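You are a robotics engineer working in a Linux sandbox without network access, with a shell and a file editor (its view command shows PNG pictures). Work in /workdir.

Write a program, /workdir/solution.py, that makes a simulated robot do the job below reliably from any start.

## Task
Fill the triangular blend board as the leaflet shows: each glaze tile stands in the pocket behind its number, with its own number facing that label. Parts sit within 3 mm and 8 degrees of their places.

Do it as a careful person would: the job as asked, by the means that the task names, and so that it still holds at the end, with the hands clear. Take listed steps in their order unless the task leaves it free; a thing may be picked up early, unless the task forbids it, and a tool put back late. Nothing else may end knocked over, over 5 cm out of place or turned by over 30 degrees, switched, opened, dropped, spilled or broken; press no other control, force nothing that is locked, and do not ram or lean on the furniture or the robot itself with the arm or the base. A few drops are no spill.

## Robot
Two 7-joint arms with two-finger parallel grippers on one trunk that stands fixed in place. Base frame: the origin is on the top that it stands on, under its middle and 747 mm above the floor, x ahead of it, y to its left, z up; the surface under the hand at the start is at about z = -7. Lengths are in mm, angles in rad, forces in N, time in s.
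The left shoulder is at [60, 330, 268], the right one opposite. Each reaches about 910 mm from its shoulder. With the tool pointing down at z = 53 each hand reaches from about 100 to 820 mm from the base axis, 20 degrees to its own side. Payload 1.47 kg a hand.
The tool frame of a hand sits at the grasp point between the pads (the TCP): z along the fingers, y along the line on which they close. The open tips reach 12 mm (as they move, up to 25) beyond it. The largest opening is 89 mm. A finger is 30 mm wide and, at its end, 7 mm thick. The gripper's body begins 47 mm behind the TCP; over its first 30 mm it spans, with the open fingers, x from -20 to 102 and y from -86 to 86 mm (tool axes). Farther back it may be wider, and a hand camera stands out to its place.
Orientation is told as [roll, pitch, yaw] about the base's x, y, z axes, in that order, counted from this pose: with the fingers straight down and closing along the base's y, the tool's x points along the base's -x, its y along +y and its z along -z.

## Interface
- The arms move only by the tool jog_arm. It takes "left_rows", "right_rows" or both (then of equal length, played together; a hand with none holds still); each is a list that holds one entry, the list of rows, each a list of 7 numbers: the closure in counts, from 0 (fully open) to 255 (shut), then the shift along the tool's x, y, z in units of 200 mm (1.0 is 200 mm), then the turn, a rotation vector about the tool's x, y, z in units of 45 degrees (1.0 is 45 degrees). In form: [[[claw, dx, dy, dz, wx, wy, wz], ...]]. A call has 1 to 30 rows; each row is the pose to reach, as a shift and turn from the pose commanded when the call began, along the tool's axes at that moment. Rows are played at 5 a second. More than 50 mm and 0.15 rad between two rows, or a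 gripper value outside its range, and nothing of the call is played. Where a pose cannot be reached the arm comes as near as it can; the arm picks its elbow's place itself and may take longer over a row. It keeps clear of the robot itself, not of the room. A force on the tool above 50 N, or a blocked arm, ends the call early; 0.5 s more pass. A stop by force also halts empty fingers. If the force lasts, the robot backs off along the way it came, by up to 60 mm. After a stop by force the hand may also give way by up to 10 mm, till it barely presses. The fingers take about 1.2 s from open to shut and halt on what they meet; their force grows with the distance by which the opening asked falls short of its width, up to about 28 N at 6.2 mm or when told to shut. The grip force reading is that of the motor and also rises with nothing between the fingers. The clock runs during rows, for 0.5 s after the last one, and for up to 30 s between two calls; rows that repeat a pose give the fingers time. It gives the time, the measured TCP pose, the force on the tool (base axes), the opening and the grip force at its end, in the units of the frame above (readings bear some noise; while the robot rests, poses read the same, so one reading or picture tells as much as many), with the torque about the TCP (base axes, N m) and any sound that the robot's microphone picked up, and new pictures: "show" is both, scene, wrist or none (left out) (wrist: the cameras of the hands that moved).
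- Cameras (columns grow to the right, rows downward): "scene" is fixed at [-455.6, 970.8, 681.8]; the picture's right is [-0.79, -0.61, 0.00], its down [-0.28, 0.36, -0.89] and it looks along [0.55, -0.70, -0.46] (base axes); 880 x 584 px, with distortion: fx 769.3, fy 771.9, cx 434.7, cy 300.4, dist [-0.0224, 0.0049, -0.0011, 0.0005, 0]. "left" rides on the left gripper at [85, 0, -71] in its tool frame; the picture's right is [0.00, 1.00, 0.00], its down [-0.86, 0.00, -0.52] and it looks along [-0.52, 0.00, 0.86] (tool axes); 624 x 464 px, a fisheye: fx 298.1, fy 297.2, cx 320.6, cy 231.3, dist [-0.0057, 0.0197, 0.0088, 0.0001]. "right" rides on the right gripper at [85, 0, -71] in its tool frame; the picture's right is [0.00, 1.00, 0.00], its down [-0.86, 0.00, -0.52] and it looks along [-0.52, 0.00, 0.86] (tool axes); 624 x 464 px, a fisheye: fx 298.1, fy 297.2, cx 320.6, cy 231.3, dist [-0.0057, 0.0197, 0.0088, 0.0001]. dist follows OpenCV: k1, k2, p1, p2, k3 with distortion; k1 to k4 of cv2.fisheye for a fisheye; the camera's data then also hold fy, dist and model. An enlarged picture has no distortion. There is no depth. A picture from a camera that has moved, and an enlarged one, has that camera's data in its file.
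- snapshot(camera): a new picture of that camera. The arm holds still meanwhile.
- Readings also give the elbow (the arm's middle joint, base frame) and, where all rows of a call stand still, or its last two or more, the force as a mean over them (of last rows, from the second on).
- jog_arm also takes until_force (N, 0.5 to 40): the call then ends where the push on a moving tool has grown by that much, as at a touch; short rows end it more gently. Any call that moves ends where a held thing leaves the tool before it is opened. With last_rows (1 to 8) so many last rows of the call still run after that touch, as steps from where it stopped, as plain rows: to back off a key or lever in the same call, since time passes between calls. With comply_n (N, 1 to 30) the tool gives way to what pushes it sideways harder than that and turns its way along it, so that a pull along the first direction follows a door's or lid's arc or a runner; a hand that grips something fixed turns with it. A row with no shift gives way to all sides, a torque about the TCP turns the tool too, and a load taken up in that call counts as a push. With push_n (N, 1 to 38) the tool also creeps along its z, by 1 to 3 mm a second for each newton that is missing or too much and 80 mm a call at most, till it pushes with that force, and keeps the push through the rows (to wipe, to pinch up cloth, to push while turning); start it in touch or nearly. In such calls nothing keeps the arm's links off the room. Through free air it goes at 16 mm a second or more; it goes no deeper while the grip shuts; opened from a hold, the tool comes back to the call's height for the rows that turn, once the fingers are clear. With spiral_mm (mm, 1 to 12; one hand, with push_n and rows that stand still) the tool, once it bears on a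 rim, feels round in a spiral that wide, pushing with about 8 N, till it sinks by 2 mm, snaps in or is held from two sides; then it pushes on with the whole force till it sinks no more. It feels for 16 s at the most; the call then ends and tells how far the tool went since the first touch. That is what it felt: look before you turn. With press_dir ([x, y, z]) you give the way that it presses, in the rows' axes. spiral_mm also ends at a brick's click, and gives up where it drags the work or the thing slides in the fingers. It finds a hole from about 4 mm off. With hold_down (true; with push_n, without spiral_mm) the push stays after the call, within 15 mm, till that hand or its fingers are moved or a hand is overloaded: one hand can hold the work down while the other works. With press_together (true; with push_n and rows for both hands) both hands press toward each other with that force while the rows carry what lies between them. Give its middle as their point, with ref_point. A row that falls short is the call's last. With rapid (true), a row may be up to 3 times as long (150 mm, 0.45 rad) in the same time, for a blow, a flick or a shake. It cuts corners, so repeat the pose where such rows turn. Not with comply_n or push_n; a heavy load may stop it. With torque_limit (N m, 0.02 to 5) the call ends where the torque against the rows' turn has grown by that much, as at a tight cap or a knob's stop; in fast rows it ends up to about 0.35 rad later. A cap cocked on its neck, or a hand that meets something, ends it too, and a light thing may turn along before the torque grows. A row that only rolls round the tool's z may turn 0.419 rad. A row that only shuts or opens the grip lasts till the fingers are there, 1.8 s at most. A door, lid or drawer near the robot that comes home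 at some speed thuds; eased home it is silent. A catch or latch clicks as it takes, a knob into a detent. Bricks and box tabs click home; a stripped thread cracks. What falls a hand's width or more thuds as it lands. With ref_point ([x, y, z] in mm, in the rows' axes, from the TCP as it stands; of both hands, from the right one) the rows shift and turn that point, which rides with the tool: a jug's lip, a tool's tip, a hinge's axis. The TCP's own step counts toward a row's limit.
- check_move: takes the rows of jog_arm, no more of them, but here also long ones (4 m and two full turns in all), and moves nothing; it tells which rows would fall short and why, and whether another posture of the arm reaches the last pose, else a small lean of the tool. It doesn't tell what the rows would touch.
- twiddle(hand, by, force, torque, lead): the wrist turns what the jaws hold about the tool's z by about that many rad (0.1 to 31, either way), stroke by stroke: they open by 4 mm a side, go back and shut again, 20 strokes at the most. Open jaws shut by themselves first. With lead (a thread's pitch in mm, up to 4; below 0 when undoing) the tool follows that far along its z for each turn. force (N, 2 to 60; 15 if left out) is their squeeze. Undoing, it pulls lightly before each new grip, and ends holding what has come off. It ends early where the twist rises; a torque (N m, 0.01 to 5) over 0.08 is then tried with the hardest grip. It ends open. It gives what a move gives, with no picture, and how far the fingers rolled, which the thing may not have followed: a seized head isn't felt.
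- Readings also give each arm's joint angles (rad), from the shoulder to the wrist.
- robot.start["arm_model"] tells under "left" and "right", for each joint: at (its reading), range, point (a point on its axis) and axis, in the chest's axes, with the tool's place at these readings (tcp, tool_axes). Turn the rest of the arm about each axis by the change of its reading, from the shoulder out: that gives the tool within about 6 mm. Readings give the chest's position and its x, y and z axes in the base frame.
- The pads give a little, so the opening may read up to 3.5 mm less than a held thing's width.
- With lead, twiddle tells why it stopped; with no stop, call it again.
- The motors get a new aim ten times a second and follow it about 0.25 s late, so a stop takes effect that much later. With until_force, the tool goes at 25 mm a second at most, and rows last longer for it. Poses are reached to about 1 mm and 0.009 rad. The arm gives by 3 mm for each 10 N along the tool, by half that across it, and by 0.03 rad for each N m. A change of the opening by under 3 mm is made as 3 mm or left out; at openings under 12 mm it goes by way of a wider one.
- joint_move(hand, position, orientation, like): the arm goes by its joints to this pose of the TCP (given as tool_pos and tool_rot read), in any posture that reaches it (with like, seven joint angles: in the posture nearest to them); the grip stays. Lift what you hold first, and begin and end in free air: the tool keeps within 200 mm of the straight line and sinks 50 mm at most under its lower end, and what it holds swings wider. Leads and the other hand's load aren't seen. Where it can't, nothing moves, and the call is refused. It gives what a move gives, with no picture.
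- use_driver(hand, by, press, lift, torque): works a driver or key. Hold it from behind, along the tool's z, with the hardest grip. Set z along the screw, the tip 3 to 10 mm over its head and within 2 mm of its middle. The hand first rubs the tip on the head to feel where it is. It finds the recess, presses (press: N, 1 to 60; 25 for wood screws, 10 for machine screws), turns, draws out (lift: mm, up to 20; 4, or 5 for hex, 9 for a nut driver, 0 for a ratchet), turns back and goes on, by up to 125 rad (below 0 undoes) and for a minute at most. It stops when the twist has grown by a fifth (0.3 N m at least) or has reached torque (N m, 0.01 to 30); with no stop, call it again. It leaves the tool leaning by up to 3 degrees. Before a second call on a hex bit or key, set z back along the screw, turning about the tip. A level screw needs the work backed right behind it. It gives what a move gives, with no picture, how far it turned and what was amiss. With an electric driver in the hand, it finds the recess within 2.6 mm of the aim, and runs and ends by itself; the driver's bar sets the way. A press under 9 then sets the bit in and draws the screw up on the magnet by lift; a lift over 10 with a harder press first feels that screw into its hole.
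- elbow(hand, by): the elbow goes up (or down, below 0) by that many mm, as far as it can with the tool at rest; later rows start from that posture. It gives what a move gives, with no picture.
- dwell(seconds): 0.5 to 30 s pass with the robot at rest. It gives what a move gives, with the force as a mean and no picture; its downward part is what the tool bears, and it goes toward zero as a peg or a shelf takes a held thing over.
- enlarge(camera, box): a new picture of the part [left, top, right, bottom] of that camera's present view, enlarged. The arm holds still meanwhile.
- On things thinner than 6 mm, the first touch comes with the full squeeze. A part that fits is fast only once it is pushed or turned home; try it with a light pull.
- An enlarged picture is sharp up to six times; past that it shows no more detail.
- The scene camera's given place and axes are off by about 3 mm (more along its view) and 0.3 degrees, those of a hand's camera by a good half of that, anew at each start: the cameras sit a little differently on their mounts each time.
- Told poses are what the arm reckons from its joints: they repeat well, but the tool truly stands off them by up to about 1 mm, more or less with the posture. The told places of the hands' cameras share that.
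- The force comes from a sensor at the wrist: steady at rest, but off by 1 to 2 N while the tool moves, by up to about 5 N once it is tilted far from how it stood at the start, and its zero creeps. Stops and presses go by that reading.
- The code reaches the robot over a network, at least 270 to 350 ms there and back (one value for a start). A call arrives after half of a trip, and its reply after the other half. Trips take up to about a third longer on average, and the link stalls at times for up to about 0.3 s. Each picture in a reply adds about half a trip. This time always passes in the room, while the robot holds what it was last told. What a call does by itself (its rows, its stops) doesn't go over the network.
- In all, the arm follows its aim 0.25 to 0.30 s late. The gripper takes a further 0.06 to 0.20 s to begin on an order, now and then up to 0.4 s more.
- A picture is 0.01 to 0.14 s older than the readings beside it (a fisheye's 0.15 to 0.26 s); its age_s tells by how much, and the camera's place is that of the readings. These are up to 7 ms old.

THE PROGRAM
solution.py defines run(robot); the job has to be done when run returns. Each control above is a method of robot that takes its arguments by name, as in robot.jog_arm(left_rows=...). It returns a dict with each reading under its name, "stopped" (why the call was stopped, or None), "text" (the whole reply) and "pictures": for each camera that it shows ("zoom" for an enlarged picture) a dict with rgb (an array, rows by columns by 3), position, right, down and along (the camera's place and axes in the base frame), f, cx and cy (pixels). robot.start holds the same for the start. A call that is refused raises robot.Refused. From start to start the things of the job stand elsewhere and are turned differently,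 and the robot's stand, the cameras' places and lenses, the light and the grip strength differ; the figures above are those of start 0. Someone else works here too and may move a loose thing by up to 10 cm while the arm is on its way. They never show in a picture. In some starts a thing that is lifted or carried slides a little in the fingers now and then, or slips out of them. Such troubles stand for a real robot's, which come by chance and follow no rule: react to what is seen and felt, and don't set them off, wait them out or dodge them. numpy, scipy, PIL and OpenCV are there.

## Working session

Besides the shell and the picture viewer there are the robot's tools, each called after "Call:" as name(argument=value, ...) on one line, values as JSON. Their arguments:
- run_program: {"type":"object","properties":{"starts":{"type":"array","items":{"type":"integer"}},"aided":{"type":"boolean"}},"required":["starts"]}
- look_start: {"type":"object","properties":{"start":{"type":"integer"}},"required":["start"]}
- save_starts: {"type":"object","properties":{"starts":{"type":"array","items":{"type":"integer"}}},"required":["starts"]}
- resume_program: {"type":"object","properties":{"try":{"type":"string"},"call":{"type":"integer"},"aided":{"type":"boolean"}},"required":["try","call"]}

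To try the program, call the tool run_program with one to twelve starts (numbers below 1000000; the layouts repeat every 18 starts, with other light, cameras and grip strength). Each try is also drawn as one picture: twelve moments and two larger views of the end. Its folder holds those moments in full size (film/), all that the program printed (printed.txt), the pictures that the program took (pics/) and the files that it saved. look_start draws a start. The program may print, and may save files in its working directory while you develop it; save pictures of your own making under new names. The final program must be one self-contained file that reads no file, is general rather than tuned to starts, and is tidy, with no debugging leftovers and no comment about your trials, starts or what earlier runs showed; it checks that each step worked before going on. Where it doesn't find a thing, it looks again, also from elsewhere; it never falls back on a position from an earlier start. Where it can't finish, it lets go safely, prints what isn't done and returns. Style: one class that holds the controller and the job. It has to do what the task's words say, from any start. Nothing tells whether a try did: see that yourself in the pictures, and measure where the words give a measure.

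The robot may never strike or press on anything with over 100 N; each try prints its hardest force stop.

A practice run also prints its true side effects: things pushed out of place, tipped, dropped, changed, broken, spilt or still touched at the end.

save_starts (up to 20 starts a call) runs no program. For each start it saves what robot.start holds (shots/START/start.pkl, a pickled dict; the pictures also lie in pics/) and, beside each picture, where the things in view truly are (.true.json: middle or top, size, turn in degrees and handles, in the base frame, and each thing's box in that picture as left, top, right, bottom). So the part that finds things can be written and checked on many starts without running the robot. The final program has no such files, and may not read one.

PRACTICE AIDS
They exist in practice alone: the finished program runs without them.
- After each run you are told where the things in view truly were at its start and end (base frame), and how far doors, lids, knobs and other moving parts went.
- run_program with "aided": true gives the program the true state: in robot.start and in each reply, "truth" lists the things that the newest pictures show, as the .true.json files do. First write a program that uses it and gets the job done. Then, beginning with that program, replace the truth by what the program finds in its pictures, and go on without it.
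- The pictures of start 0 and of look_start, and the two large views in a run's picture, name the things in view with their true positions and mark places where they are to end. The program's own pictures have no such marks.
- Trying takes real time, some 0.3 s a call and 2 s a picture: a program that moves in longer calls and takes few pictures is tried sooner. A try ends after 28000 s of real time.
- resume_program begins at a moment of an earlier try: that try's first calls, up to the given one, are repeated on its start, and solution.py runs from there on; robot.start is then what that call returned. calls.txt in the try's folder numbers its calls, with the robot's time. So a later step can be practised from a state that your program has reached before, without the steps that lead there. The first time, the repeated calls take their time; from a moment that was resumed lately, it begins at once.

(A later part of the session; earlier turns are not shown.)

```bash
cd /workdir && cat src/40_camera* src/50_tracking*
```

```text
    # ---------------------------------------------------------------- cameras

    @staticmethod
    def camera_pose(picture):
        pose = np.eye(4)
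        pose[:3, :3] = Rotation.from_matrix(np.c_[picture["right"], picture["down"], picture["along"]]).as_matrix()
        pose[:3, 3] = picture["position"]
        return pose

    def as_view(self, hand, picture):
        """A picture of a hand camera with its told and its calibrated pose, and the state of that hand."""
        told = self.camera_pose(picture)
        return Record(hand=hand, told=told, pose=told @ self.mounts[hand], tool=self.tool(hand),
                      opening=self.readings[hand + "_gripper_width"], rgb=picture["rgb"], marked=None,
                      tones=cv2.GaussianBlur(16 * np.sqrt(picture["rgb"], dtype=np.float32), (0, 0), 0.7),
                      centre=np.array([picture["cx"], picture["cy"]]),
                      focal=np.array([picture["f"], picture.get("fy", picture["f"])]),
                      fisheye=picture["dist"] if picture.get("model") == "fisheye" else None)

    @staticmethod
    def altered(view, **changes):
        return Record(**{**vars(view), **changes})

    def imagined_view(self, hand, tool):
        """The geometry of the wide view that the hand would have from a tool pose."""
        return self.altered(self.first_views[hand], pose=tool @ self.lenses[hand], tool=tool,
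                            opening=self.opening[hand])

    @staticmethod
    def project(view, points):
        local = (np.asarray(points, float) - view.pose[:3, 3]) @ view.pose[:3, :3]
        if view.fisheye is None:
            return view.centre + view.focal * local[..., :2] / np.maximum(local[..., 2:], 1.0)
        across = np.linalg.norm(local[..., :2], axis=-1, keepdims=True) + 1e-9
        angle = np.minimum(np.arctan2(across, local[..., 2:]), 1.5)
        bent = angle * np.polyval([*view.fisheye[::-1], 1], angle ** 2)
        return view.centre + view.focal * local[..., :2] * bent / across

    @staticmethod
    def sample(image, pixels):
        """Interpolated image values at pixels of any shape."""
        flat = np.asarray(pixels, np.float32).reshape(-1, 2)
        padded = np.resize(flat, (len(flat) // 1024 + 1, 1024, 2))
        values = cv2.remap(image, padded, None, cv2.INTER_LINEAR, borderMode=cv2.BORDER_REPLICATE)
        return values.reshape(-1, *image.shape[2:])[:len(flat)].reshape(*np.shape(pixels)[:-1], *image.shape[2:])

    def wide_view(self, hand):
        return self.as_view(hand, self.robot.snapshot(camera=hand)["pictures"][hand])

    def close_view(self, hand, points):
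        """An enlarged picture of the region that holds the points."""
        wide = self.imagined_view(hand, self.tool(hand))
        pixels, size = self.project(wide, points), np.array(wide.rgb.shape[1::-1])
        half = np.clip(np.ptp(pixels, axis=0).max() / 2, 52, size.min() / 2)
        middle = np.clip((pixels.min(axis=0) + pixels.max(axis=0)) / 2, half, size - half)
        box = np.r_[middle - half, middle + half].round().astype(int).tolist()
        return self.as_view(hand, self.robot.enlarge(camera=hand, box=box)["pictures"]["zoom"])

    def viewing_pose(self, hand, target, azimuth, elevation, distance, aside):
        """The tool pose whose camera sees the target from that direction, turned aside by an angle."""
        eye = target + distance * np.r_[np.cos(elevation) * np.array([np.cos(azimuth), np.sin(azimuth)]),
                                        np.sin(elevation)]
        ahead = np.arctan2(np.sin(elevation), np.cos(elevation) * np.cos(aside))
        pose = self.pose(yaw=azimuth + np.pi + aside, pitch=ahead - 1.15) @ TOOL_DOWN
        pose[:3, 3] = eye - pose[:3, :3] @ self.lenses[hand][:3, 3]
        return pose

    def look_at(self, hand, points, angles, screens=()):
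        """Takes the hand to the first of the viewing angles that it can take and that shows all the points."""
        poses = np.array([self.viewing_pose(hand, np.mean(points, axis=0), *each) for each in angles])
        tries = 0
        for group in np.array_split(poses, 1 + len(poses) // 40):
            robot, things = self.clearance(hand, group, self.opening[hand])
            for pose in group[(robot > 15) & (things > 25)]:
                if self.in_sight(self.imagined_view(hand, pose), points, screens, border=20).all():
                    self.use(hand)
                    if self.travel(hand, pose):
                        return True
                    tries += 1
                    if tries == 3:
                        return False
        return False

    # ---------------------------------------------------------------- fitting models to pictures

    @staticmethod
    def shifted(step):
        """The pose for a shift and a rotation vector, or the poses for rows of them."""
        pose = np.tile(np.eye(4), (*step.shape[:-1], 1, 1))
        pose[..., :3, :3], pose[..., :3, 3] = Rotation.from_rotvec(step[..., 3:]).as_matrix(), step[..., :3]
        return pose

    @staticmethod
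    def edge(start, end, count, light=0):
        """Samples (point, direction, light) along an edge; light is 1 where its left side is the whiter one."""
        way = np.subtract(end, start)
        points = start + np.linspace(0.12, 0.88, count)[:, None] * way
        return np.c_[points, np.tile(np.r_[way / np.linalg.norm(way), light], (count, 1))]

    def frame_edges(self, rectangle, z, count, light=0):
        left, near, right, far = rectangle
        corners = np.array([(left, near, z), (right, near, z), (right, far, z), (left, far, z)])
        return np.vstack([self.edge(a, b, count, light) for a, b in zip(corners, np.roll(corners, -1, axis=0))])

    @staticmethod
    def behind_box(eye, points, middle, half):
        """Whether the way from the eye to each point passes through an upright box."""
        way = points - eye
        way = np.where(np.abs(way) < 1e-9, 1e-9, way)
        low, high = (np.subtract(middle, half) - eye) / way, (np.add(middle, half) - eye) / way
        entry, leaving = np.minimum(low, high).max(axis=-1), np.maximum(low, high).min(axis=-1)
        return (entry < leaving) & (entry < 1) & (leaving > 0)

    def in_sight(self, view, points, screens=(), border=4):
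        """Whether points are in the picture, and neither behind the robot nor behind tiles at the given poses."""
        pixels = self.project(view, points)
        eye, local = view.pose[:3, 3], self.apply(np.linalg.inv(view.tool), points)
        seen = ((pixels > border) & (pixels < np.array(view.rgb.shape[1::-1]) - border)).all(axis=-1)
        seen &= (points - eye) @ view.pose[:3, 2] > 0.5 * np.linalg.norm(points - eye, axis=-1)
        lens, half = self.apply(np.linalg.inv(view.tool), eye), view.opening / 2
        reach = self.finger_reach(view.opening) + 1
        seen &= ~self.behind_box(lens, local, (0, 0, -100), (42, 90, 54))
        for side in (-1, 1):
            seen &= ~self.behind_box(lens, local, (0, side * (half + 7), reach - 35), (17, 8, 35))
            seen &= ~self.behind_box(lens, local, (0, side * (half + 24), reach - 62), (19, 24, 26))
        for middle, size in ROBOT_FEET:
            seen &= ~self.behind_box(eye, points, middle, size)
        for pose in screens:
            back = np.linalg.inv(pose)
            lens, local = self.apply(back, eye) / self.scale, self.apply(back, points) / self.scale
            for middle, size, _ in TILE_PARTS:
                seen &= ~self.behind_box(lens, local, middle, np.add(size, 1.5))
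        return seen

    def board_edges(self, view, pose, screens=(), rims=True):
        """The edges of the labels and the empty pockets' rims that the view shows."""
        label, rim = self.frame_edges(NUMBER_FIELD, LABEL_THICKNESS, 4, light=1), self.frame_edges(POCKET_RIM, 0, 5)
        edges = np.vstack([(np.vstack([label, rim]) if rims and number not in self.seated else label)
                           + np.r_[pocket, 0, 0, 0, 0] for number, pocket in enumerate(POCKETS, start=1)])
        edges[:, :3] *= self.scale
        screens = [*screens, *(self.pocket(number, pose) for number in self.seated)]
        return edges[self.in_sight(view, self.apply(pose, edges[:, :3]), screens)]

    @staticmethod
    def tile_ridges(spacing):
        """Samples along those edges of a tile that can be part of its outline."""
        rows = []
        for part, (middle, half, radius) in enumerate(TILE_PARTS):
            for axis, a, b in itertools.product(range(3), (-1, 1), (-1, 1)):
                along, corner = np.eye(3)[axis], np.roll([0, a, b], axis)
                if axis == 2 or part == 0 or (part == 2 and corner[2] > 0):
                    count = int(np.ceil(2 * half[axis] / spacing))
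                    for share in (2 * np.arange(count) + 1) / count - 1:
                        point = middle + (corner + 0.9 * share * along) * np.subtract(half, radius)
                        rows.append(np.r_[point, along, corner, radius, part])
        rows = np.array(rows)
        return Record(point=rows[:, :3], along=rows[:, 3:6], corner=rows[:, 6:9], radius=rows[:, 9:10],
                      part=rows[:, 10])

    def tile_outlines(self, eyes, ridges):
        """For eyes in a tile's frame: points on its ridges, the way out of the outline, and which are on it."""
        eyes = eyes[:, None] / self.scale
        out = np.cross(ridges.along, ridges.point - eyes)
        out *= np.sign((out * ridges.corner).sum(axis=2, keepdims=True)) / np.linalg.norm(out, axis=2, keepdims=True)
        points = ridges.point + ridges.radius * out
        shown = (out * ridges.corner).min(axis=2) >= 0
        for part, (middle, half, _) in enumerate(TILE_PARTS):
            shown &= (ridges.part == part) | ~self.behind_box(eyes, points, middle, np.add(half, 0.3))
        return points * self.scale, out, shown

    def tile_edges(self, view, pose, screens=(), on_table=True):
        """What the view shows of a tile's outline and glaze line; on the table, the outside is the whiter side."""
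        eye = self.apply(np.linalg.inv(pose), view.pose[:3, 3])
        (points,), (out,), (shown,) = self.tile_outlines(eye[None], self.fine_ridges)
        along = np.cross(points - eye, out)
        edges = np.c_[points, along / np.linalg.norm(along, axis=1, keepdims=True), np.full(len(out), on_table)][shown]
        line, eye = self.frame_edges(*GLAZE_LINE, 6), eye / self.scale
        facing = np.cross(eye - line[:, :3], line[:, 3:6])[:, 2] > 0.25 * np.linalg.norm(eye)
        line = line[facing & ~self.behind_box(eye, line[:, :3], *TILE_PARTS[0][:2])]
        edges = np.vstack([edges, np.c_[line[:, :3] * self.scale, line[:, 3:]]])
        return edges[self.in_sight(view, self.apply(pose, edges[:, :3]), screens)]

    def likeness(self, views, poses):
        """For many tile poses: how sharply the pictures change across the outline that such a tile would have and,
        in views that have a glaze marked, how well its slab covers that."""
        total, weights, ridges = np.zeros(len(poses)), np.zeros(len(poses)), self.coarse_ridges
        on_board = self.board_distance(self.middle(poses)) < 10
        for view in views:
            weight = self.trust(view, self.middle(poses))
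            for chunk in np.array_split(np.flatnonzero(weight), 1 + len(poses) // 2000) if weight.any() else ():
                turns, places = poses[chunk, :3, :3], poses[chunk, :3, 3]
                eyes = np.einsum("nab,na->nb", turns, view.pose[:3, 3] - places)
                points, out, shown = self.tile_outlines(eyes, ridges)
                owner, ridge = np.nonzero(shown)
                sides = [self.project(view, places[owner] + np.einsum("nab,nb->na", turns[owner], side[shown]))
                         for side in (points - 2.2 * out, points + 2.2 * out)]
                inside, outside = self.sample(view.tones, sides)
                step = np.tanh(np.linalg.norm(outside - inside, axis=1) / 45)
                step *= np.where(on_board[chunk][owner] | (outside.min(axis=1) > inside.min(axis=1)), 1, 0.4)
                if view.marked is not None:
                    step += (ridges.part[ridge] == 2) * ((1.5, -0.9) @ self.sample(view.marked, sides))
                total[chunk] += weight[chunk] * np.bincount(owner, step, len(chunk)) / shown.sum(axis=1)
            weights += weight
        return total / np.maximum(weights, min(1.5, 0.4 * len(views)))

    def trust(self, view, points):
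        """How much a view counts for what is at the points."""
        distance = np.linalg.norm(points - view.pose[:3, 3], axis=-1)
        return self.in_sight(view, points, border=12) * np.clip((650 - distance) / 300, 0, 1)

    def edge_profiles(self, view, pose, edges, offsets):
        """The colour step across each edge at offsets (pixels), with the edges' pixels and normals."""
        pixels = self.project(view, self.apply(pose, edges[:, :3]))
        along = self.project(view, self.apply(pose, edges[:, :3] + 0.5 * edges[:, 3:6])) - pixels
        along /= np.linalg.norm(along, axis=1, keepdims=True) + 1e-9
        left = along[:, ::-1] * [1, -1]
        across = pixels[:, None] + offsets[:, None] * left[:, None]
        on_left, on_right = (sum(self.sample(view.tones, across + side * left[:, None] + slide * along[:, None])
                                 for slide in (-1.5, 0, 1.5)) / 3 for side in (1, -1))
        fitting = (edges[:, 6:] == 0) | (on_left.min(axis=2) > on_right.min(axis=2))
        return np.linalg.norm(on_left - on_right, axis=2) * fitting, pixels, left

    def fit(self, views, edges_of, pose, spread, reaches=(4, 3, 2, 1.2, 0.8, 0.6), prior=None):
        """Moves a model onto the edges in the pictures, searching as far (mm) as the reaches say. Spread tells how
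        far it may be off the prior, along and about its axes. Gives the pose and the share of edges that match."""
        prior, support = pose if prior is None else prior, 0.0
        for reach in reaches:
            slopes, misfits, sharp, total = [], [], 0, 0
            for view in views:
                edges = edges_of(view, pose)
                if len(edges) < 4:
                    continue
                points = self.apply(pose, edges[:, :3])
                size = np.linalg.norm(points - view.pose[:3, 3], axis=1) / view.focal[0]
                window = max(2.0, reach / size.mean())
                offsets = np.linspace(-window, window, 2 * int(np.clip(window, 4, 24)) + 1)
                steps, pixels, left = self.edge_profiles(view, pose, edges, offsets)
                peaks = (steps[:, 1:-1] > steps[:, :-2]) & (steps[:, 1:-1] >= steps[:, 2:]) & (steps[:, 1:-1] > 5)
                best = (peaks * steps[:, 1:-1] * np.exp(-(offsets[1:-1] / window) ** 2)).argmax(axis=1)
                before, peak, after = (steps[np.arange(len(best)), best + k] for k in range(3))
                found = peaks.any(axis=1)
                bend = np.where(found, 2 * peak - before - after, 1.0)
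                misfit = (offsets[best + 1] + (offsets[1] - offsets[0]) * (after - before) / (2 * bend)) * size
                nudges = np.diag([1e-2] * 3 + [1e-4] * 3)
                moved = [self.project(view, self.apply(pose @ self.shifted(n), edges[:, :3])) - pixels for n in nudges]
                slope = np.einsum("knc,nc->nk", moved, left) * size[:, None] / np.diag(nudges)
                noise = np.maximum(0.25 * reach, 0.5 * size)[found]
                slopes.append(slope[found] / noise[:, None])
                misfits.append(misfit[found] / noise)
                sharp, total = sharp + (np.abs(misfit) < 0.35 + 0.7 * size)[found].sum(), total + len(edges)
            if total < 12:
                return pose, 0.0
            slope, misfit, support = np.vstack(slopes), np.concatenate(misfits), sharp / total
            off = np.linalg.inv(pose) @ prior
            pull, stiffness = np.r_[off[:3, 3], Rotation.from_matrix(off[:3, :3]).as_rotvec()], np.power(spread, -2.0)
            step = np.zeros(6)
            for softness in (9, 3, 1, 1):
                weighted = slope.T / (1 + (misfit - slope @ step) ** 2 / softness) / 3
                step = np.linalg.solve(weighted @ slope + np.diag(stiffness), weighted @ misfit + stiffness * pull)
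            pose = pose @ self.shifted(step)
        return pose, support
```

```bash
cd /workdir && cat src/60_tiles* && cat dev/wrap.py dev/x_near.py dev/lib.py dev/sub.py
```

```text
    # ---------------------------------------------------------------- finding the tiles

    def stand_out(self, views, shapes):
        """For shapes, each a set of points: how far each point looks darker than the table around it."""
        total, weights = np.zeros(shapes.shape[:-1]), np.zeros(len(shapes))
        for view in views:
            weight = self.trust(view, shapes.mean(axis=1))
            if weight.any():
                detail = view.focal[0] / (view.pose[2, 3] - self.table)
                shrink = min(1.0, 1 / detail)
                low = cv2.resize(view.tones.min(axis=2), None, fx=shrink, fy=shrink, interpolation=cv2.INTER_AREA)
                setting = ndimage.grey_closing(low, int(36 * detail * shrink) * 2 + 1)
                low = ndimage.grey_opening(low, int(5 * detail * shrink) * 2 + 3)
                mask = cv2.GaussianBlur(np.clip((0.92 - low / (setting + 1)) / 0.14, 0, 1), (0, 0), 1.5)
                pixels = (self.project(view, shapes[weight > 0]) + 0.5) * shrink - 0.5
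                total[weight > 0] += weight[weight > 0, None] * self.sample(mask, pixels)
                weights += weight
        return total / np.maximum(weights, 0.3)[:, None]

    def board_distance(self, points):
        """How far points are outside the board's outline, seen from above."""
        local = self.apply(np.linalg.inv(self.board), points)[..., None, :2] - BOARD_OUTLINE * self.scale
        sides = np.roll(BOARD_OUTLINE, -1, axis=0) - BOARD_OUTLINE
        return (local * sides[:, ::-1] * [1, -1] / np.linalg.norm(sides, axis=1, keepdims=True)).sum(-1).max(-1)

    def leaflet_distance(self, points):
        if self.leaflet is None:
            return np.full(points.shape[:-1], 1000.0)
        local = self.apply(np.linalg.inv(self.leaflet.pose), points)
        beyond = np.maximum(self.leaflet.left - local[..., 0], local[..., 0] - self.leaflet.right)
        return np.maximum(np.maximum(beyond, -local[..., 1]), points[..., 2] - 320)

    def fit_tile(self, views, pose, spread, reaches=(4, 3, 2, 1, 0.6), screens=()):
        """Fits a tile to the views that show its place best; gives its pose and the share of edges that match."""
        trust = [self.trust(view, self.middle(pose)[None])[0] for view in views]
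        views = [views[index] for index in np.argsort(trust)[-5:] if trust[index] > 0]
        screens = [other for other in screens if 15 < self.tile_spacing(pose, other) < 130]
        edges_of = partial(self.tile_edges, screens=screens, on_table=self.board_distance(self.middle(pose)) > 20)
        pose, support = self.fit(views, edges_of, pose, spread, reaches)
        if len(views) > 1 and 0.35 < support < 0.8:
            seen = [self.fit([view], edges_of, pose, VIEW_SLACK, (2.5, 1.5, 0.8))[0] for view in views]
            views = [self.altered(view, pose=pose @ np.linalg.inv(each) @ view.pose) for view, each in zip(views, seen)]
            support = self.fit(views, edges_of, pose, spread, (0.6,))[1]
        return pose, support

    def best_fits(self, views, poses, spread, limit, screens=()):
        """Fits tiles from the most promising of many poses; gives (pose, support) of distinct tiles, clearest first."""
        scores, tries, found = self.likeness(views, poses), np.zeros(len(poses)), []
        while len(found) < limit and scores.max(initial=0) > 0.2:
            best = scores.argmax()
            found.append(self.fit_tile(views, poses[best], spread, screens=screens))
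            distance = self.tile_spacing(poses, poses[best])
            tries[distance < 24] += 6 if found[-1][1] > 0.8 else 2 if found[-1][1] < 0.3 else 1
            alike = np.abs((poses[:, :3, :3] * poses[best, :3, :3]).sum(axis=1)).min(axis=1) > 0.9
            scores[(alike & (poses[:, :3, 2] @ poses[best, :3, 2] > 0) & (distance < 6)) | (tries >= 6)] = 0
        tiles = []
        self.dbg = found
        for pose, support in sorted(found, key=lambda each: -each[1]):
            if support > 0.6 and all(self.tile_spacing(pose, other) > 28 for other, _ in tiles):
                tiles.append((pose, support))
        return tiles

    @staticmethod
    def middle(poses):
        return poses[..., :3, 3] + 30 * poses[..., :3, 2]

    def tile_spacing(self, a, b):
        return np.linalg.norm(self.middle(a) - self.middle(b), axis=-1)

    def standing_tiles(self, views, middle, half_size):
        """The tiles that stand on the table within a rectangle."""
        x, y = np.meshgrid(*(np.arange(m - h, m + h, 4.0) for m, h in zip(middle, half_size)))
        spots = np.dstack([x, y, np.full_like(x, self.table)]).reshape(-1, 3)
        spots = spots[(self.board_distance(spots) > 8) & self.in_work_area(spots)]
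        axis = self.scale * np.array([(0, 0, 4), (0, 0, 20), (0, 0, 36), (0, 0, 52)])
        spots = spots[self.stand_out(views, spots[:, None] + axis).min(axis=1) > 0.55]
        poses = np.tile([self.pose(yaw=yaw) for yaw in np.arange(12) * np.pi / 12], (len(spots), 1, 1, 1))
        poses[:, :, :3, 3] = spots[:, None]
        return self.best_fits(views, poses.reshape(-1, 4, 4), STANDING, 6 + np.prod(half_size) / 2000)

    def in_work_area(self, points):
        robot = np.min([np.linalg.norm((points - middle)[..., :2], axis=-1) for middle, _ in ROBOT_FEET], axis=0)
        return (self.leaflet_distance(points) > 0) & (robot > 72)

    def mark_glaze(self, view, glaze):
        """The view with two maps: where it shows no known tile, and where it shows this glaze besides."""
        free = np.ones(view.rgb.shape[:2], np.float32)
        for pose in self.tile_poses():
            if self.in_sight(view, self.middle(pose)[None], border=-60)[0]:
                corners = self.project(view, self.apply(pose, self.scale * TILE_CORNERS[8:]))
                cv2.fillConvexPoly(free, cv2.convexHull(corners.round().astype(np.int32)), 0)
        gap = self.colour_gap(view.rgb / self.palest(view.rgb[::8, ::8]), glaze)
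        return self.altered(view, free=free, marked=np.float32(1 / (1 + (gap / 4) ** 2)))

    def glaze_match(self, views, points):
        """How well the views agree that the marked glaze is at the points, from 0 to 1."""
        total, weights = np.zeros((2, *points.shape[:-1]))
        for view in views:
            pixels = self.project(view, points)
            weight = self.trust(view, points) * self.sample(view.free, pixels)
            total, weights = total + weight * self.sample(view.marked, pixels), weights + weight
        return total / np.maximum(weights, 2)

    def glaze_spots(self, views, middle, half_size, spacing):
        """Points over a rectangle, away from the known tiles, that have the marked glaze; the likeliest first."""
        steps = [np.arange(m - h, m + h, 5.0) for m, h in zip([*middle, self.table + 44], [*half_size, 40])]
        grid, spots = np.stack(np.meshgrid(*steps), axis=-1), []
        match = (self.glaze_match(views, grid) * self.in_work_area(grid)) ** 2
        match[match > 0.02] *= self.distance_to_things(grid[match > 0.02]) > 2
        match = ndimage.white_tophat(ndimage.gaussian_filter(match, (1.5, 1.5, 1), mode="nearest"), (13, 13, 1))
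        while len(spots) < 30 and match.max() > 0.02:
            spots.append(grid.reshape(-1, 3)[match.argmax()])
            match[np.abs(grid - spots[-1])[..., :2].max(axis=-1) < spacing] = 0
        return spots

    def lowest_point(self, poses):
        return poses[..., 2, 3] + self.scale * (poses[..., 2, :3] @ TILE_CORNERS.T).min(axis=-1)

    def likeliest_poses(self, views, poses, level):
        """The best of many tile poses, each bettered by ever smaller random steps; level ones, or in any way."""
        def rated(poses):
            return self.likeness(views, poses) - (self.distance_to_things(self.middle(poses)) < 2)

        random, scores = np.random.default_rng(0), rated(poses)
        spread = (2.5, 2.5, 0, 0, 0, 0.12) if level else (2.5, 2.5, 2.5, 0.12, 0.12, 0.12)
        for count, size in ((120, 1), (100, 1), (80, 0.8), (60, 0.6), (50, 0.4), (40, 0.25))[2 * level:]:
            steps = self.shifted(np.vstack([np.zeros(6), size * random.normal(size=(30, 6)) * spread]))
            poses = poses[np.argsort(-scores)[:count], None]
            pivots = np.tile(np.eye(4), (len(poses), 1, 1, 1))
            pivots[..., :3, 3] = self.middle(poses)
            trials = pivots @ steps @ np.linalg.inv(pivots) @ poses
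            scores = rated(trials.reshape(-1, 4, 4)).reshape(len(trials), -1)
            poses, scores = trials[np.arange(len(trials)), scores.argmax(axis=1)], scores.max(axis=1)
        return poses

    def poses_at(self, spot, attitudes):
        """Poses on the table or the board that have a tile's slab near the spot, for pairs of tilt and spin."""
        turns = [self.pose(yaw=yaw, pitch=tilt) @ self.pose(yaw=spin, z=-40 * self.scale) for tilt, spin in attitudes
                 for yaw in np.linspace(0, 2 * np.pi, int(20 * np.sin(tilt)) + 1, endpoint=False)]
        shifts, outside = np.array(list(itertools.product(range(-12, 13, 4), repeat=2))), self.board_distance(spot)
        floors = [self.table] * int(outside > -20) + [self.board[2, 3] - 1] * int(outside < 20)
        poses = np.tile(turns, (len(floors), len(shifts), 1, 1, 1))
        poses[..., :2, 3] += (spot[:2] + shifts)[:, None]
        poses[..., 2, 3] += np.reshape(floors, (-1, 1, 1)) - self.lowest_point(poses)
        return poses.reshape(-1, 4, 4)

    def could_rest(self, pose):
        """Whether a tile at this pose would touch something without reaching into it, and has not proved a mirage."""
        body, corners = (self.apply(pose, self.scale * points) for points in (SLAB_POINTS, TILE_CORNERS))
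        return (self.distance_to_things(np.vstack([body, body - 16 * pose[:3, 2]])).min() > 1
                and -9 < self.distance_to_things(corners).min() < 5
                and all(self.tile_spacing(pose, mirage) > 5 for mirage in self.mirages))

    def stray_tile(self, views, glaze, middle, half_size):
        """The pose of a tile with this glaze that stands, lies or leans in any way within a rectangle; or None."""
        views, spins, found = [self.mark_glaze(view, glaze) for view in views], np.arange(6) * np.pi / 6, []
        resting = [*itertools.product((0, np.pi), spins), (np.pi / 2, 0), (ON_FACE, np.pi / 2)]
        leaning = list(itertools.product(np.arange(0.3, 2.3, 0.325), spins))
        spots = self.glaze_spots(views, middle, half_size, 18)
        for first, last, attitudes in ((0, 2, resting), (0, 1, leaning), (2, 8, resting), (1, 3, leaning),
                                       (8, 18, resting), (18, 30, resting), (3, 6, leaning), (6, 10, leaning)):
            if first < len(spots) and not (first and any(merit > 0.92 for merit, _ in found)):
                poses = np.vstack([self.poses_at(spot, attitudes) for spot in spots[first:last]])
                poses = self.likeliest_poses(views, poses, attitudes is resting)
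                for pose, support in self.best_fits(views, poses, ANY_WAY, 6, self.tile_poses()):
                    match = self.glaze_match(views, self.apply(pose, self.scale * SLAB_POINTS)).mean()
                    found += [(support + 0.25 * match, pose)] if self.could_rest(pose) else []
                self.note("spot")
        self.note("stray", [(self.middle(pose).round().tolist(), round(float(merit), 2)) for merit, pose in found])
        return max([(0.74, None), *found], key=lambda each: each[0])[1]



import json, os, pickle, time, traceback
NAMES = "one two three four five six seven eight nine ten eleven twelve thirteen fourteen fifteen".split()
SHORT = {f'number {n} tile': f't{i + 1}' for i, n in enumerate(NAMES)}
KEYS = ('board', 'scale', 'table', 'held', 'loose', 'seated', 'leaflet', 'mounts', 'working', 'opening')
np.set_printoptions(suppress=True, precision=2, linewidth=200)
class Spy:
    def __init__(s, r):
        s.r = r; s.start = r.start; s.Refused = r.Refused; s.T = {}; s.n = 0; s.job = None; s.target = None; s.take(r.start)
    def take(s, r):
        for t in r.get('truth') or []:
            o = s.T.get(t['name']); s.T[t['name']] = t; name = SHORT.get(t['name'], t['name'])
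            if o and 'centre' in t and name != s.target and (np.linalg.norm(np.subtract(t['centre'], o['centre'])) > 2.5 or abs(t.get('tilt', 0) - o.get('tilt', 0)) > 3):
                s.job.note('MOVED', name, o['centre'], o.get('yaw'), '->', t['centre'], t.get('yaw'), 'tilt', t.get('tilt'))
    def __getattr__(s, n):
        def f(**k):
            s.n += 1
            try: r = getattr(s.r, n)(**k)
            except s.Refused as e:
                s.job.note('REFUSED', n, str(e)[:200]); raise
            if r.get('pictures'): s.take(r)
            if r.get('stopped') and 'as much as was asked' not in r['stopped'] and 'it sank' not in r['stopped']: s.job.note('STOP', n, r['stopped'], r.get(s.job.working + '_tool_pos') if s.job.working else '')
            if n == 'check_move' and 'fall short' in r['text']: s.job.note('SHORT', r['text'][:260].replace('\n', ' '))
            if any(w in r['text'].lower() for w in ('sound', 'thud', 'heard')): s.job.note('SOUND', [l for l in r['text'].split('\n') if any(w in l.lower() for w in ('sound', 'thud', 'heard'))])
            return r
        return f
class Dev(BlendBoardJob):
    def note(s, *a):
        if a[0] == 'plan':
            s.robot.target = f't{a[1]}'; s.number = a[1]
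            s.plans = getattr(s, 'plans', 0) + 1
        if a[0] == 'spot': return
        if a[0] == 'stray' and s.robot.T and hasattr(s, 'number'):
            a += ('TRUE', [(SHORT[k], t['centre'], t.get('tilt')) for k, t in s.robot.T.items() if k in SHORT and all(np.linalg.norm(s.middle(p) - t['centre']) > 10 for p in s.tile_poses())])
        if a[0] in ('aim', 'verify', 'pregrasp') and s.robot.T and hasattr(s, 'number'):
            t = s.robot.T.get(f'number {NAMES[s.number - 1]} tile')
            if t and a[0] == 'aim':
                H = s.held.pose if hasattr(s.held, 'pose') else s.held
                a += ('TRUE', np.round(s.apply(np.linalg.inv(s.tool(s.working) @ H), t['centre']) - (0, 0, 29.3 * s.scale), 1), t.get('tilt'))
            elif t and a[0] == 'verify': a += ('TRUE', s.true_error(s.number))
        print(f"[{s.robot.n} t{s.readings['time']:.0f}]", *[round(float(x), 2) if isinstance(x, (float, np.floating)) else x for x in a], file=s.log, flush=True)
        if a[0] == 'plan' and s.plans > a[1] + SLACK or s.robot.n > 1600 and a[0] in ('plan', 'SEARCH'): raise RuntimeError('too much trouble')
    def follow(s, hand, path, step=40.0, **o):
        if DROP and not o and step == 40 and s.holding() and s.drops < 4 and s.number >= 5 and s.gap(s.tool(hand), list(path)[-1])[0] > 40 and s.rng.random() < DROP * (1 if len(path) > 1 else .6):
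            path = list(path) if len(path) > 1 else s.line(s.tool(hand), path[0], 10); s.drops += 1
            super().follow(hand, path[:max(1, int(len(path) * s.rng.uniform(.3, 1)))], step)
            s.set_opening(hand, s.held.grip.opening); s.rise(hand, 220); s.set_opening(hand, 0); s.note('TESTDROP'); return False
        return super().follow(hand, path, step, **o)
    def jolt(s, pose, keep):
        for _ in range(100):
            a = s.rng.uniform(0, 6.28); p = pose @ s.pose(*s.rng.uniform(8, 100) * np.array([np.cos(a), np.sin(a)]), 0, s.rng.normal(0, .1))
            if keep(p): s.note('TESTJOLT', pose[:2, 3], p[:2, 3]); return p
        return pose
    def plan(s, tile, number, *a):
        if JOLT and s.stands_on_table(tile.pose) and s.rng.random() < JOLT: tile.pose = s.jolt(tile.pose, lambda p: s.distance_to_things(s.middle(p)[None], tile)[0] > 28 and s.in_work_area(p[:3, 3]))
        return super().plan(tile, number, *a)
    def seat(s, hand, number):
        if JOLT and s.rng.random() < JOLT / 2: s.board = s.jolt(s.board, lambda p: s.leaflet_distance(s.apply(p, (0, 136, 0))) > 20)
        return super().seat(hand, number)
    def true_error(s, n):
        t, b = s.robot.T.get(f'number {NAMES[n - 1]} tile'), s.robot.T.get('blend board')
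        if not t or not b: return None
        k = b['size'][0] / 361.8; e = s.apply(np.linalg.inv(s.pose(*b['centre'], np.radians(b['yaw']))), t['centre']) - k * (POCKETS[n - 1] + (0, 3.5, 37))
        return [round(float(x), 1) for x in e] + [round((t.get('yaw', 0) - b['yaw'] + 180) % 360 - 180), t.get('tilt')]
    def as_view(s, hand, picture):
        v = super().as_view(hand, picture)
        if hasattr(s, 'kept'):
            import inspect as I
            d = {k: x for k, x in vars(v).items() if k != 'tones'}; d['rgb'] = cv2.imencode('.jpg', v.rgb[:, :, ::-1], [1, 92, cv2.IMWRITE_JPEG_SAMPLING_FACTOR, cv2.IMWRITE_JPEG_SAMPLING_FACTOR_444])[1]
            d.update(kind=I.stack()[2].function, call=s.robot.n, truth=dict(s.robot.T), number=getattr(s, 'number', None), state=pickle.dumps({k: getattr(s, k, None) for k in KEYS}))
            os.makedirs('v', exist_ok=True); pickle.dump(d, open(f'v/{s.kept:03d}.pkl', 'wb')); s.note('  view', s.kept, d['kind'], hand); s.kept += 1
            if s.figures and not os.path.exists('data.pkl'): pickle.dump(dict(figures=s.figures, glazes=s.glazes, start=s.first), open('data.pkl', 'wb'))
        return v
SLACK = 45; DROP = 0; JOLT = 0
def run(robot):
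    spy = Spy(robot); j = Dev(spy); spy.job = j; j.kept = j.drops = 0; j.rng = np.random.default_rng(int(1000 * abs(robot.start["left_tool_pos"][0]))); j.log = open('log.txt', 'w'); j.first = dict(robot.start); t0 = time.time()
    try: j.run()
    except Exception as e: print(repr(e)); traceback.print_exc(file=j.log)
    finally:
        E = {n: j.true_error(n) for n in range(1, 16)}
        j.note('END cpu', time.process_time(), 'seated', len(j.seated), 'BAD', {n: e for n, e in E.items() if e and (np.abs(e[:3]).max() > 2.6 or abs(e[3]) > 5 or (e[4] or 0) > 4)})
_follow = Dev.follow
def follow(s, hand, path, step=40.0, **o):
    done = s.__dict__.setdefault('planted', set()); path = list(path)
    if s.first['truth'] and s.planting and not o and step == 40 and s.holding() and s.number not in done and len(path) == 1 and path[0][2, 3] > s.tool(hand)[2, 3] + 50:
        foot = min((np.array(p) for p in ((60, 330), (60, -330), (0, 0))), key=lambda p: np.linalg.norm(p - s.tool(hand)[:2, 3])); d = foot - s.tool(hand)[:2, 3]
        if np.linalg.norm(d) < 160:
            done.add(s.number); d *= 1 - 108 / np.linalg.norm(d)
            BlendBoardJob.follow(s, hand, [s.pose(*d, 95) @ s.tool(hand)])
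            s.set_opening(hand, s.held.grip.opening); s.set_opening(hand, 0); s.note('TESTDROP'); return False
    return _follow(s, hand, path, step, **o)
Dev.follow = follow
Dev.planting = property(lambda s: abs(s.first['left_tool_pos'][0] - SKIP) > .05)
SKIP = 0
Dev.planting = property(lambda s: np.abs(np.subtract(s.first['pictures']['left']['position'], [390.4, 336.2, 391.5])).max() > .2)
import os; os.environ['OMP_NUM_THREADS']=os.environ['OPENBLAS_NUM_THREADS']='1'
import sys,glob,time; sys.path.insert(0,'/workdir/dev')
parts=sorted(glob.glob('/workdir/src/*.py'))
src=''.join(open(f).read() for f in parts if os.path.basename(f)<'05')+'\n\nclass J:\n'+''.join(open(f).read() for f in parts if '05'<=os.path.basename(f)<'90')
open('/tmp/libsrc.py','w').write(src); exec(compile(src,'/tmp/libsrc.py','exec'))
from data import *
np.set_printoptions(suppress=True,precision=2,linewidth=200)
def prep(d):
    for v in d.views:
        if not hasattr(v,'told'): v.told=v.pose.copy()
        v.tones=cv2.GaussianBlur(16*np.sqrt(v.rgb,dtype=np.float32),(0,0),.7)
    return d
def mk():
    j=J.__new__(J); j.scale=1.; j.seated={}; j.table=0.; j.mounts={h:np.eye(4) for h in HANDS}; j.fine_ridges=j.tile_ridges(4); j.coarse_ridges=j.tile_ridges(12); return j
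def draw(j,v,P,col=(0,255,0),im=None,r=12):
    im=v.rgb.copy() if im is None else im
    for p in j.project(v,P).reshape(-1,2): 
        if np.abs(p).max()<5000: cv2.circle(im,tuple(np.round(p*16).astype(int)),r,col,-1,cv2.LINE_AA,4)
    return im
class Views:
    def __init__(s,p): s.f=sorted(glob.glob(p+'/v/*.pkl'))
    def __len__(s): return len(s.f)
    def raw(s,i): return Record(**pickle.load(open(s.f[i],'rb')))
    def __getitem__(s,i):
        v=s.raw(i); v.rgb=cv2.imdecode(v.rgb,1)[:,:,::-1].copy(); v.tones=cv2.GaussianBlur(16*np.sqrt(v.rgb,dtype=np.float32),(0,0),.7); return v
def rload(r):
    p=sorted(glob.glob(f'/workdir/runs/{r}'))[-1]; d=pickle.load(open(p+'/data.pkl','rb'))
    return Record(views=Views(p),figures=d['figures'],glazes=d['glazes'],start=d['start'],path=p)
def at(d,i):
    v=d.views[i]
    j=J(Record(start=d.start)) if not hasattr(d,'j') else d.j; d.j=j; j.note=lambda *a:print('  note',*a)
    vars(j).update(pickle.loads(v.state)); j.figures=d.figures; j.glazes=d.glazes; v.tool=v.told@np.linalg.inv(j.lenses[v.hand]); return j,v
def tr(v,n): return v.truth.get(f'number {NAMES[n-1]} tile' if isinstance(n,int) else n)
def sub(f,a,b):
    f='/workdir/'+('' if '/' in f else 'src/')+f; s=open(f).read(); assert s.count(a)==1,(f,a,s.count(a)); open(f,'w').write(s.replace(a,b))
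def cut(f,a,b,new):
    f='/workdir/'+('' if '/' in f else 'src/')+f; s=open(f).read(); i=s.index(a); k=s.index(b,i) if b else len(s); open(f,'w').write(s[:i]+new+s[k:])
```

```bash
cd /workdir && cat dev/t_foot2.py dev/t_101.py dev/t_mc2.py dev/t_plan.py dev/sum.sh dev/ev.sh dev/lg.sh; ls runs | tail -30; nproc
```

```text
from lay import *
import re
j,T=f(7); S=j.arms['left'].shoulder; D=[]
def add(b,t,o,le,z,r): D.append((j.pose(S[0]+(r+2.5)*np.cos(b),S[1]+(r+2.5)*np.sin(b),z,b+t,le)@TOOL_DOWN,o,b,t,le,z,r))
for l in open('/workdir/runs/026_start7/foot.txt'):
    if 'body' in l: add(*map(float,l.split()[:6]))
for l in open('/workdir/runs/023_start11/foot.txt'):
    b,t,o,le,r=map(float,re.match(r'(\S+) (\S+) (\S+) (\S+) first bad r (\d+)',l).groups())
    if abs(le)>.5 and r<190 and 'body' in l: add(b,t,o,le,14,r)
M=np.array([j.clearance('left',d[0][None],d[1])[0][0] for d in D]); print('present model margins at boundary', np.percentile(M[M>-100],[0,5,25,50,75,95,100]),(M==-100).sum(),len(M))
if len(sys.argv)>1:
  D=[d for d in D if not(d[3]==0 and (d[5]>100 or d[4]==.6))]
  H=[j.hand_spheres(d[1]) for d in D]; C=np.array([j.apply(d[0],h[:,:3]) for d,h in zip(D,H)])-S; Rr=H[0][:,3]
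  def res(x):
    return np.minimum((np.linalg.norm(C-(x[0],0,x[1]),axis=2)-Rr).min(1)-x[2],(np.linalg.norm((C-(x[4],0,0))[...,:2],axis=2)-Rr).min(1)-x[3])
  r=least_squares(res,[10,-210,80,60,0],loss='soft_l1',f_scale=3); print('spheres',r.x,r.fun.std(),np.percentile(r.fun,[0,5,95,100]))
  def pts(a,b,c): return np.array([j.apply(d[0],[(0,s*(a+b*d[1]),c) for s in(-1,1)]) for d in D])-S
  def res(x):
    P=pts(x[0],.5,x[1]); Q=pts(x[5],1/6,-55)
    return np.min([np.linalg.norm(P-(x[2],0,x[3]),axis=2).min(1)-x[4],np.linalg.norm(Q-(x[2],0,x[3]),axis=2).min(1)-x[6],np.linalg.norm(P[...,:2],axis=2).min(1)-x[7]],axis=0)
  r=least_squares(res,[5,10,10,-210,95,52,95,85],loss='soft_l1',f_scale=3); print('points',r.x,r.fun.std(),np.percentile(r.fun,[0,5,95,100]))
from t_mc import *
import t_mc
def setup2(seed):
    R=np.random.default_rng(seed); j,T=f(11); n=12; j.table=-9; j.note=lambda *a:None; j.working='left'
    j.seated=set(range(1,n)); j.glazes={k:np.ones(3) for k in NUMBERS}
    for k in (13,14,15): j.add_tile(j.pose(*T[k]['centre'][:2],j.table,np.radians(T[k]['yaw'])),np.ones(3),k)
    if seed==0: p=j.pose(85,416,0,np.radians(-104))@j.pose(roll=ON_FACE)@j.pose(z=-30)
    else:
        att=[j.pose(roll=ON_FACE),j.pose(pitch=np.pi/2),np.eye(4)][R.choice(3,p=[.45,.45,.1])]; b=R.uniform(-1.9,1.9); y=R.uniform(0,6.28)
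        for r in range(70,200):
            p=j.pose(60+r*np.cos(b),330+r*np.sin(b),0,y)@att@j.pose(z=-30)
            C=j.apply(p,j.scale*np.array([(x,yy,z) for x in np.linspace(-16,16,5) for z in np.linspace(0,58,9) for yy in ((-12,12) if z<8 else (-6,6))]))
            if j.box_distance(C*[1,1,0],BASE_PLATES).min()>0: break
    p=j.raised(p,j.table-j.lowest_point(p))
    return j,n,j.add_tile(p,np.ones(3),n)
t_mc.setup=setup2
if __name__=='__main__':
    with Pool(2) as P:
        for i,(ok,l,k) in enumerate(P.imap(one,range(80))):
            if not ok or i==0 or k>3: print(ok,l,flush=True)
from t_mc import *
import t_mc
def near():
    out=[]
    for s in range(18):
        j,T=f(s)
        for n in NUMBERS:
            c=np.array(T[n]['centre'][:2]); d=min(np.linalg.norm(c-p) for p in((60,330),(60,-330),(0,0)))
            if d<150: out.append((s,n,round(d)))
    return out
N=near()
def setup2(seed):
    R=np.random.default_rng(seed); s,n,_=N[seed%len(N)]; j,T=f(s); j.note=lambda *a:None; j.working='left'
    tiles=[Record(number=k,pose=j.pose(*T[k]['centre'][:2],j.table,np.radians(T[k]['yaw']))) for k in NUMBERS]; j.loose=[]; j.seated=set(range(1,n)); j.glazes={k:np.ones(3) for k in NUMBERS}
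    for t in tiles[n:]: j.add_tile(t.pose,np.ones(3),t.number)
    a=tiles[n-1].pose[:3,3]
    for _ in range(1000):
        c=a+R.normal(0,30,3)
        att=[j.pose(roll=ON_FACE),j.pose(pitch=np.pi/2),np.eye(4),j.pose(pitch=np.pi)][R.choice(4,p=[.42,.42,.13,.03])]
        p=j.pose(*c,R.uniform(0,6.28))@att@j.pose(z=-30); C=j.apply(p,j.scale*TILE_CORNERS); bd=j.board_distance(C)
        if bd.min()<0<bd.max()+3: continue
        p=j.raised(p,(j.table if bd.min()>0 else j.board[2,3])-j.lowest_point(p)); C=j.apply(p,j.scale*np.vstack([TILE_CORNERS,SLAB_POINTS]))
        if j.box_distance(C*[1,1,0],BASE_PLATES).min()>0 and np.hypot(*C[:,:2].T).min()>58 and all(j.tile_distance(q,C).min()>.5 and j.tile_distance(p,j.apply(q,j.scale*TILE_CORNERS)).min()>.5 for q in j.tile_poses()): break
    if seed==10**6: pass
    return j,n,j.add_tile(p,np.ones(3),n)
t_mc.setup=setup2
if __name__=='__main__':
    print(len(N),N)
    import collections; c=collections.Counter()
    with Pool(2) as P:
        for ok,l,k in P.imap(one,eval(sys.argv[1])):
            c[ok,k]+=1
            if not ok or k>4: print(ok,l,flush=True)
    print(sorted(c.items()))
import sys; sys.path.insert(0,'/workdir/dev')
from lib import *
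from truth import truth
from multiprocessing import Pool
def f(s):
    T=truth(s)
    for p in glob.glob(f'/workdir/runs/*_start{s}/v/017.pkl'):
        for k,t in pickle.load(open(p,'rb'))['truth'].items(): T[NAMES.index(k.split()[1])+1 if k.startswith('number') else k]=t
    if 'blend board' not in T: return f'{s}: no board'
    j=J(Record(start=pickle.load(open(f'/workdir/shots/{s}/start.pkl','rb')))); b=T['blend board']; j.scale=k=b['size'][0]/361.8; j.table=b['foot_top_z'][0]
    j.board=j.pose(*b['centre'][:2],j.table+28.5*k,np.radians(b['yaw']))@j.pose(y=3.5*k)
    j.leaflet=Record(pose=j.board@j.pose(0,136.5*k+30,-28.5*k,roll=-.47),left=-250,right=250)
    tiles={n:j.add_tile(j.pose(*T[n]['centre'][:2],j.table,np.radians(T[n]['yaw'])),None,n) for n in range(1,16) if n in T}; out=f'{s}: '; t0=time.time()
    for n in range(1,16):
        t=tiles.get(n)
        for _ in range(4 if t else 0):
            p=j.plan(t,n)
            if p is None: out+=f'{n}:NONE '; break
            h,g,pl=p; j.working=h; m=j.margins(h,[e@np.linalg.inv(g.held) for e in (t.pose,pl[0] if pl else j.pocket(n))],g.opening,t).min(axis=1)
            if pl or abs(g.lean)>.35 or m.min()<8: out+=f"{n}{'R' if pl else ''}:{h[0]}{g.name[0]}{g.lean:+.2f}({m[0]:.0f},{m[1]:.0f}) "
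            if not pl: break
            t.pose=pl[0]
        if t: j.forget(t)
        j.seated.add(n)
    return out+f'{time.time()-t0:.0f}s'
for o in Pool(2).map(f,[int(a) for a in sys.argv[1:]] or range(18)): print(o)
#!/bin/bash
for r in runs/$1; do L=$r/log.txt; echo "$r spirals $(grep -c ' spiral ' $L) tests $(grep -c TEST $L) dropped $(grep -c DROPPED $L) search $(grep -c SEARCH $L) detour $(grep -c detour $L) again $(grep -c 'board again' $L) $(grep calibrated $L | awk '{print "cal",$4,$5,$(NF-1),$NF}') minread $(grep ' read ' $L | awk '{print $4}' | sort -n | head -1) minaim $(grep -E '\] aim ' $L | awk '{print $4}' | sort -n | head -1) minver $(grep ' verify ' $L | awk '{print $4}' | sort -n | head -1) $(grep END $L | cut -d' ' -f4-)"; grep -E "stray \[\]|ROOM|NOT DONE|UNSEAT|DOUBT|STOP|REFUSED|Error|not it" $L | cut -c1-130 | head -${2:-8}; done
#!/bin/bash
# ev.sh run [lines] [width]
for r in runs/$1; do echo "== $r"; grep -E "TEST|board again|stray|ROOM|NOT DONE|UNSEAT|DOUBT|STOP|REFUSED|END|plan .* False|Error|MOVED" $r/log.txt | sed -E 's/\.0([],) ])/\1/g; s/([0-9])\.[0-9]+([] ])/\1\2/g; s/ +/ /g; s/ t[0-9]+\]/]/; s/jog_arm stopped in //; s/; the commanded pose is now the measured one//' | uniq | cut -c1-${3:-140} | head -${2:-60}; done
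#!/bin/bash
# lg.sh run from_call to_call [width]
awk -v a=$2 -v b=$3 '{n=substr($1,2)+0; if(n>=a&&n<=b) print}' runs/$1/log.txt | sed -E 's/would fall short: row [0-9, ]+//; s/; (no clear|another|it does).*//' | cut -c1-${4:-170}
021_start70
021_start71
021_start83
022_start100
022_start101
022_start102
022_start103
022_start104
022_start105
022_start106
022_start107
022_start108
023_start11
024_start101
024_start11
024_start13
024_start15
024_start17
024_start3
024_start5
024_start9
025_start1
025_start10
025_start11
025_start12
025_start15
025_start3
025_start5
025_start7
026_start7
2
```

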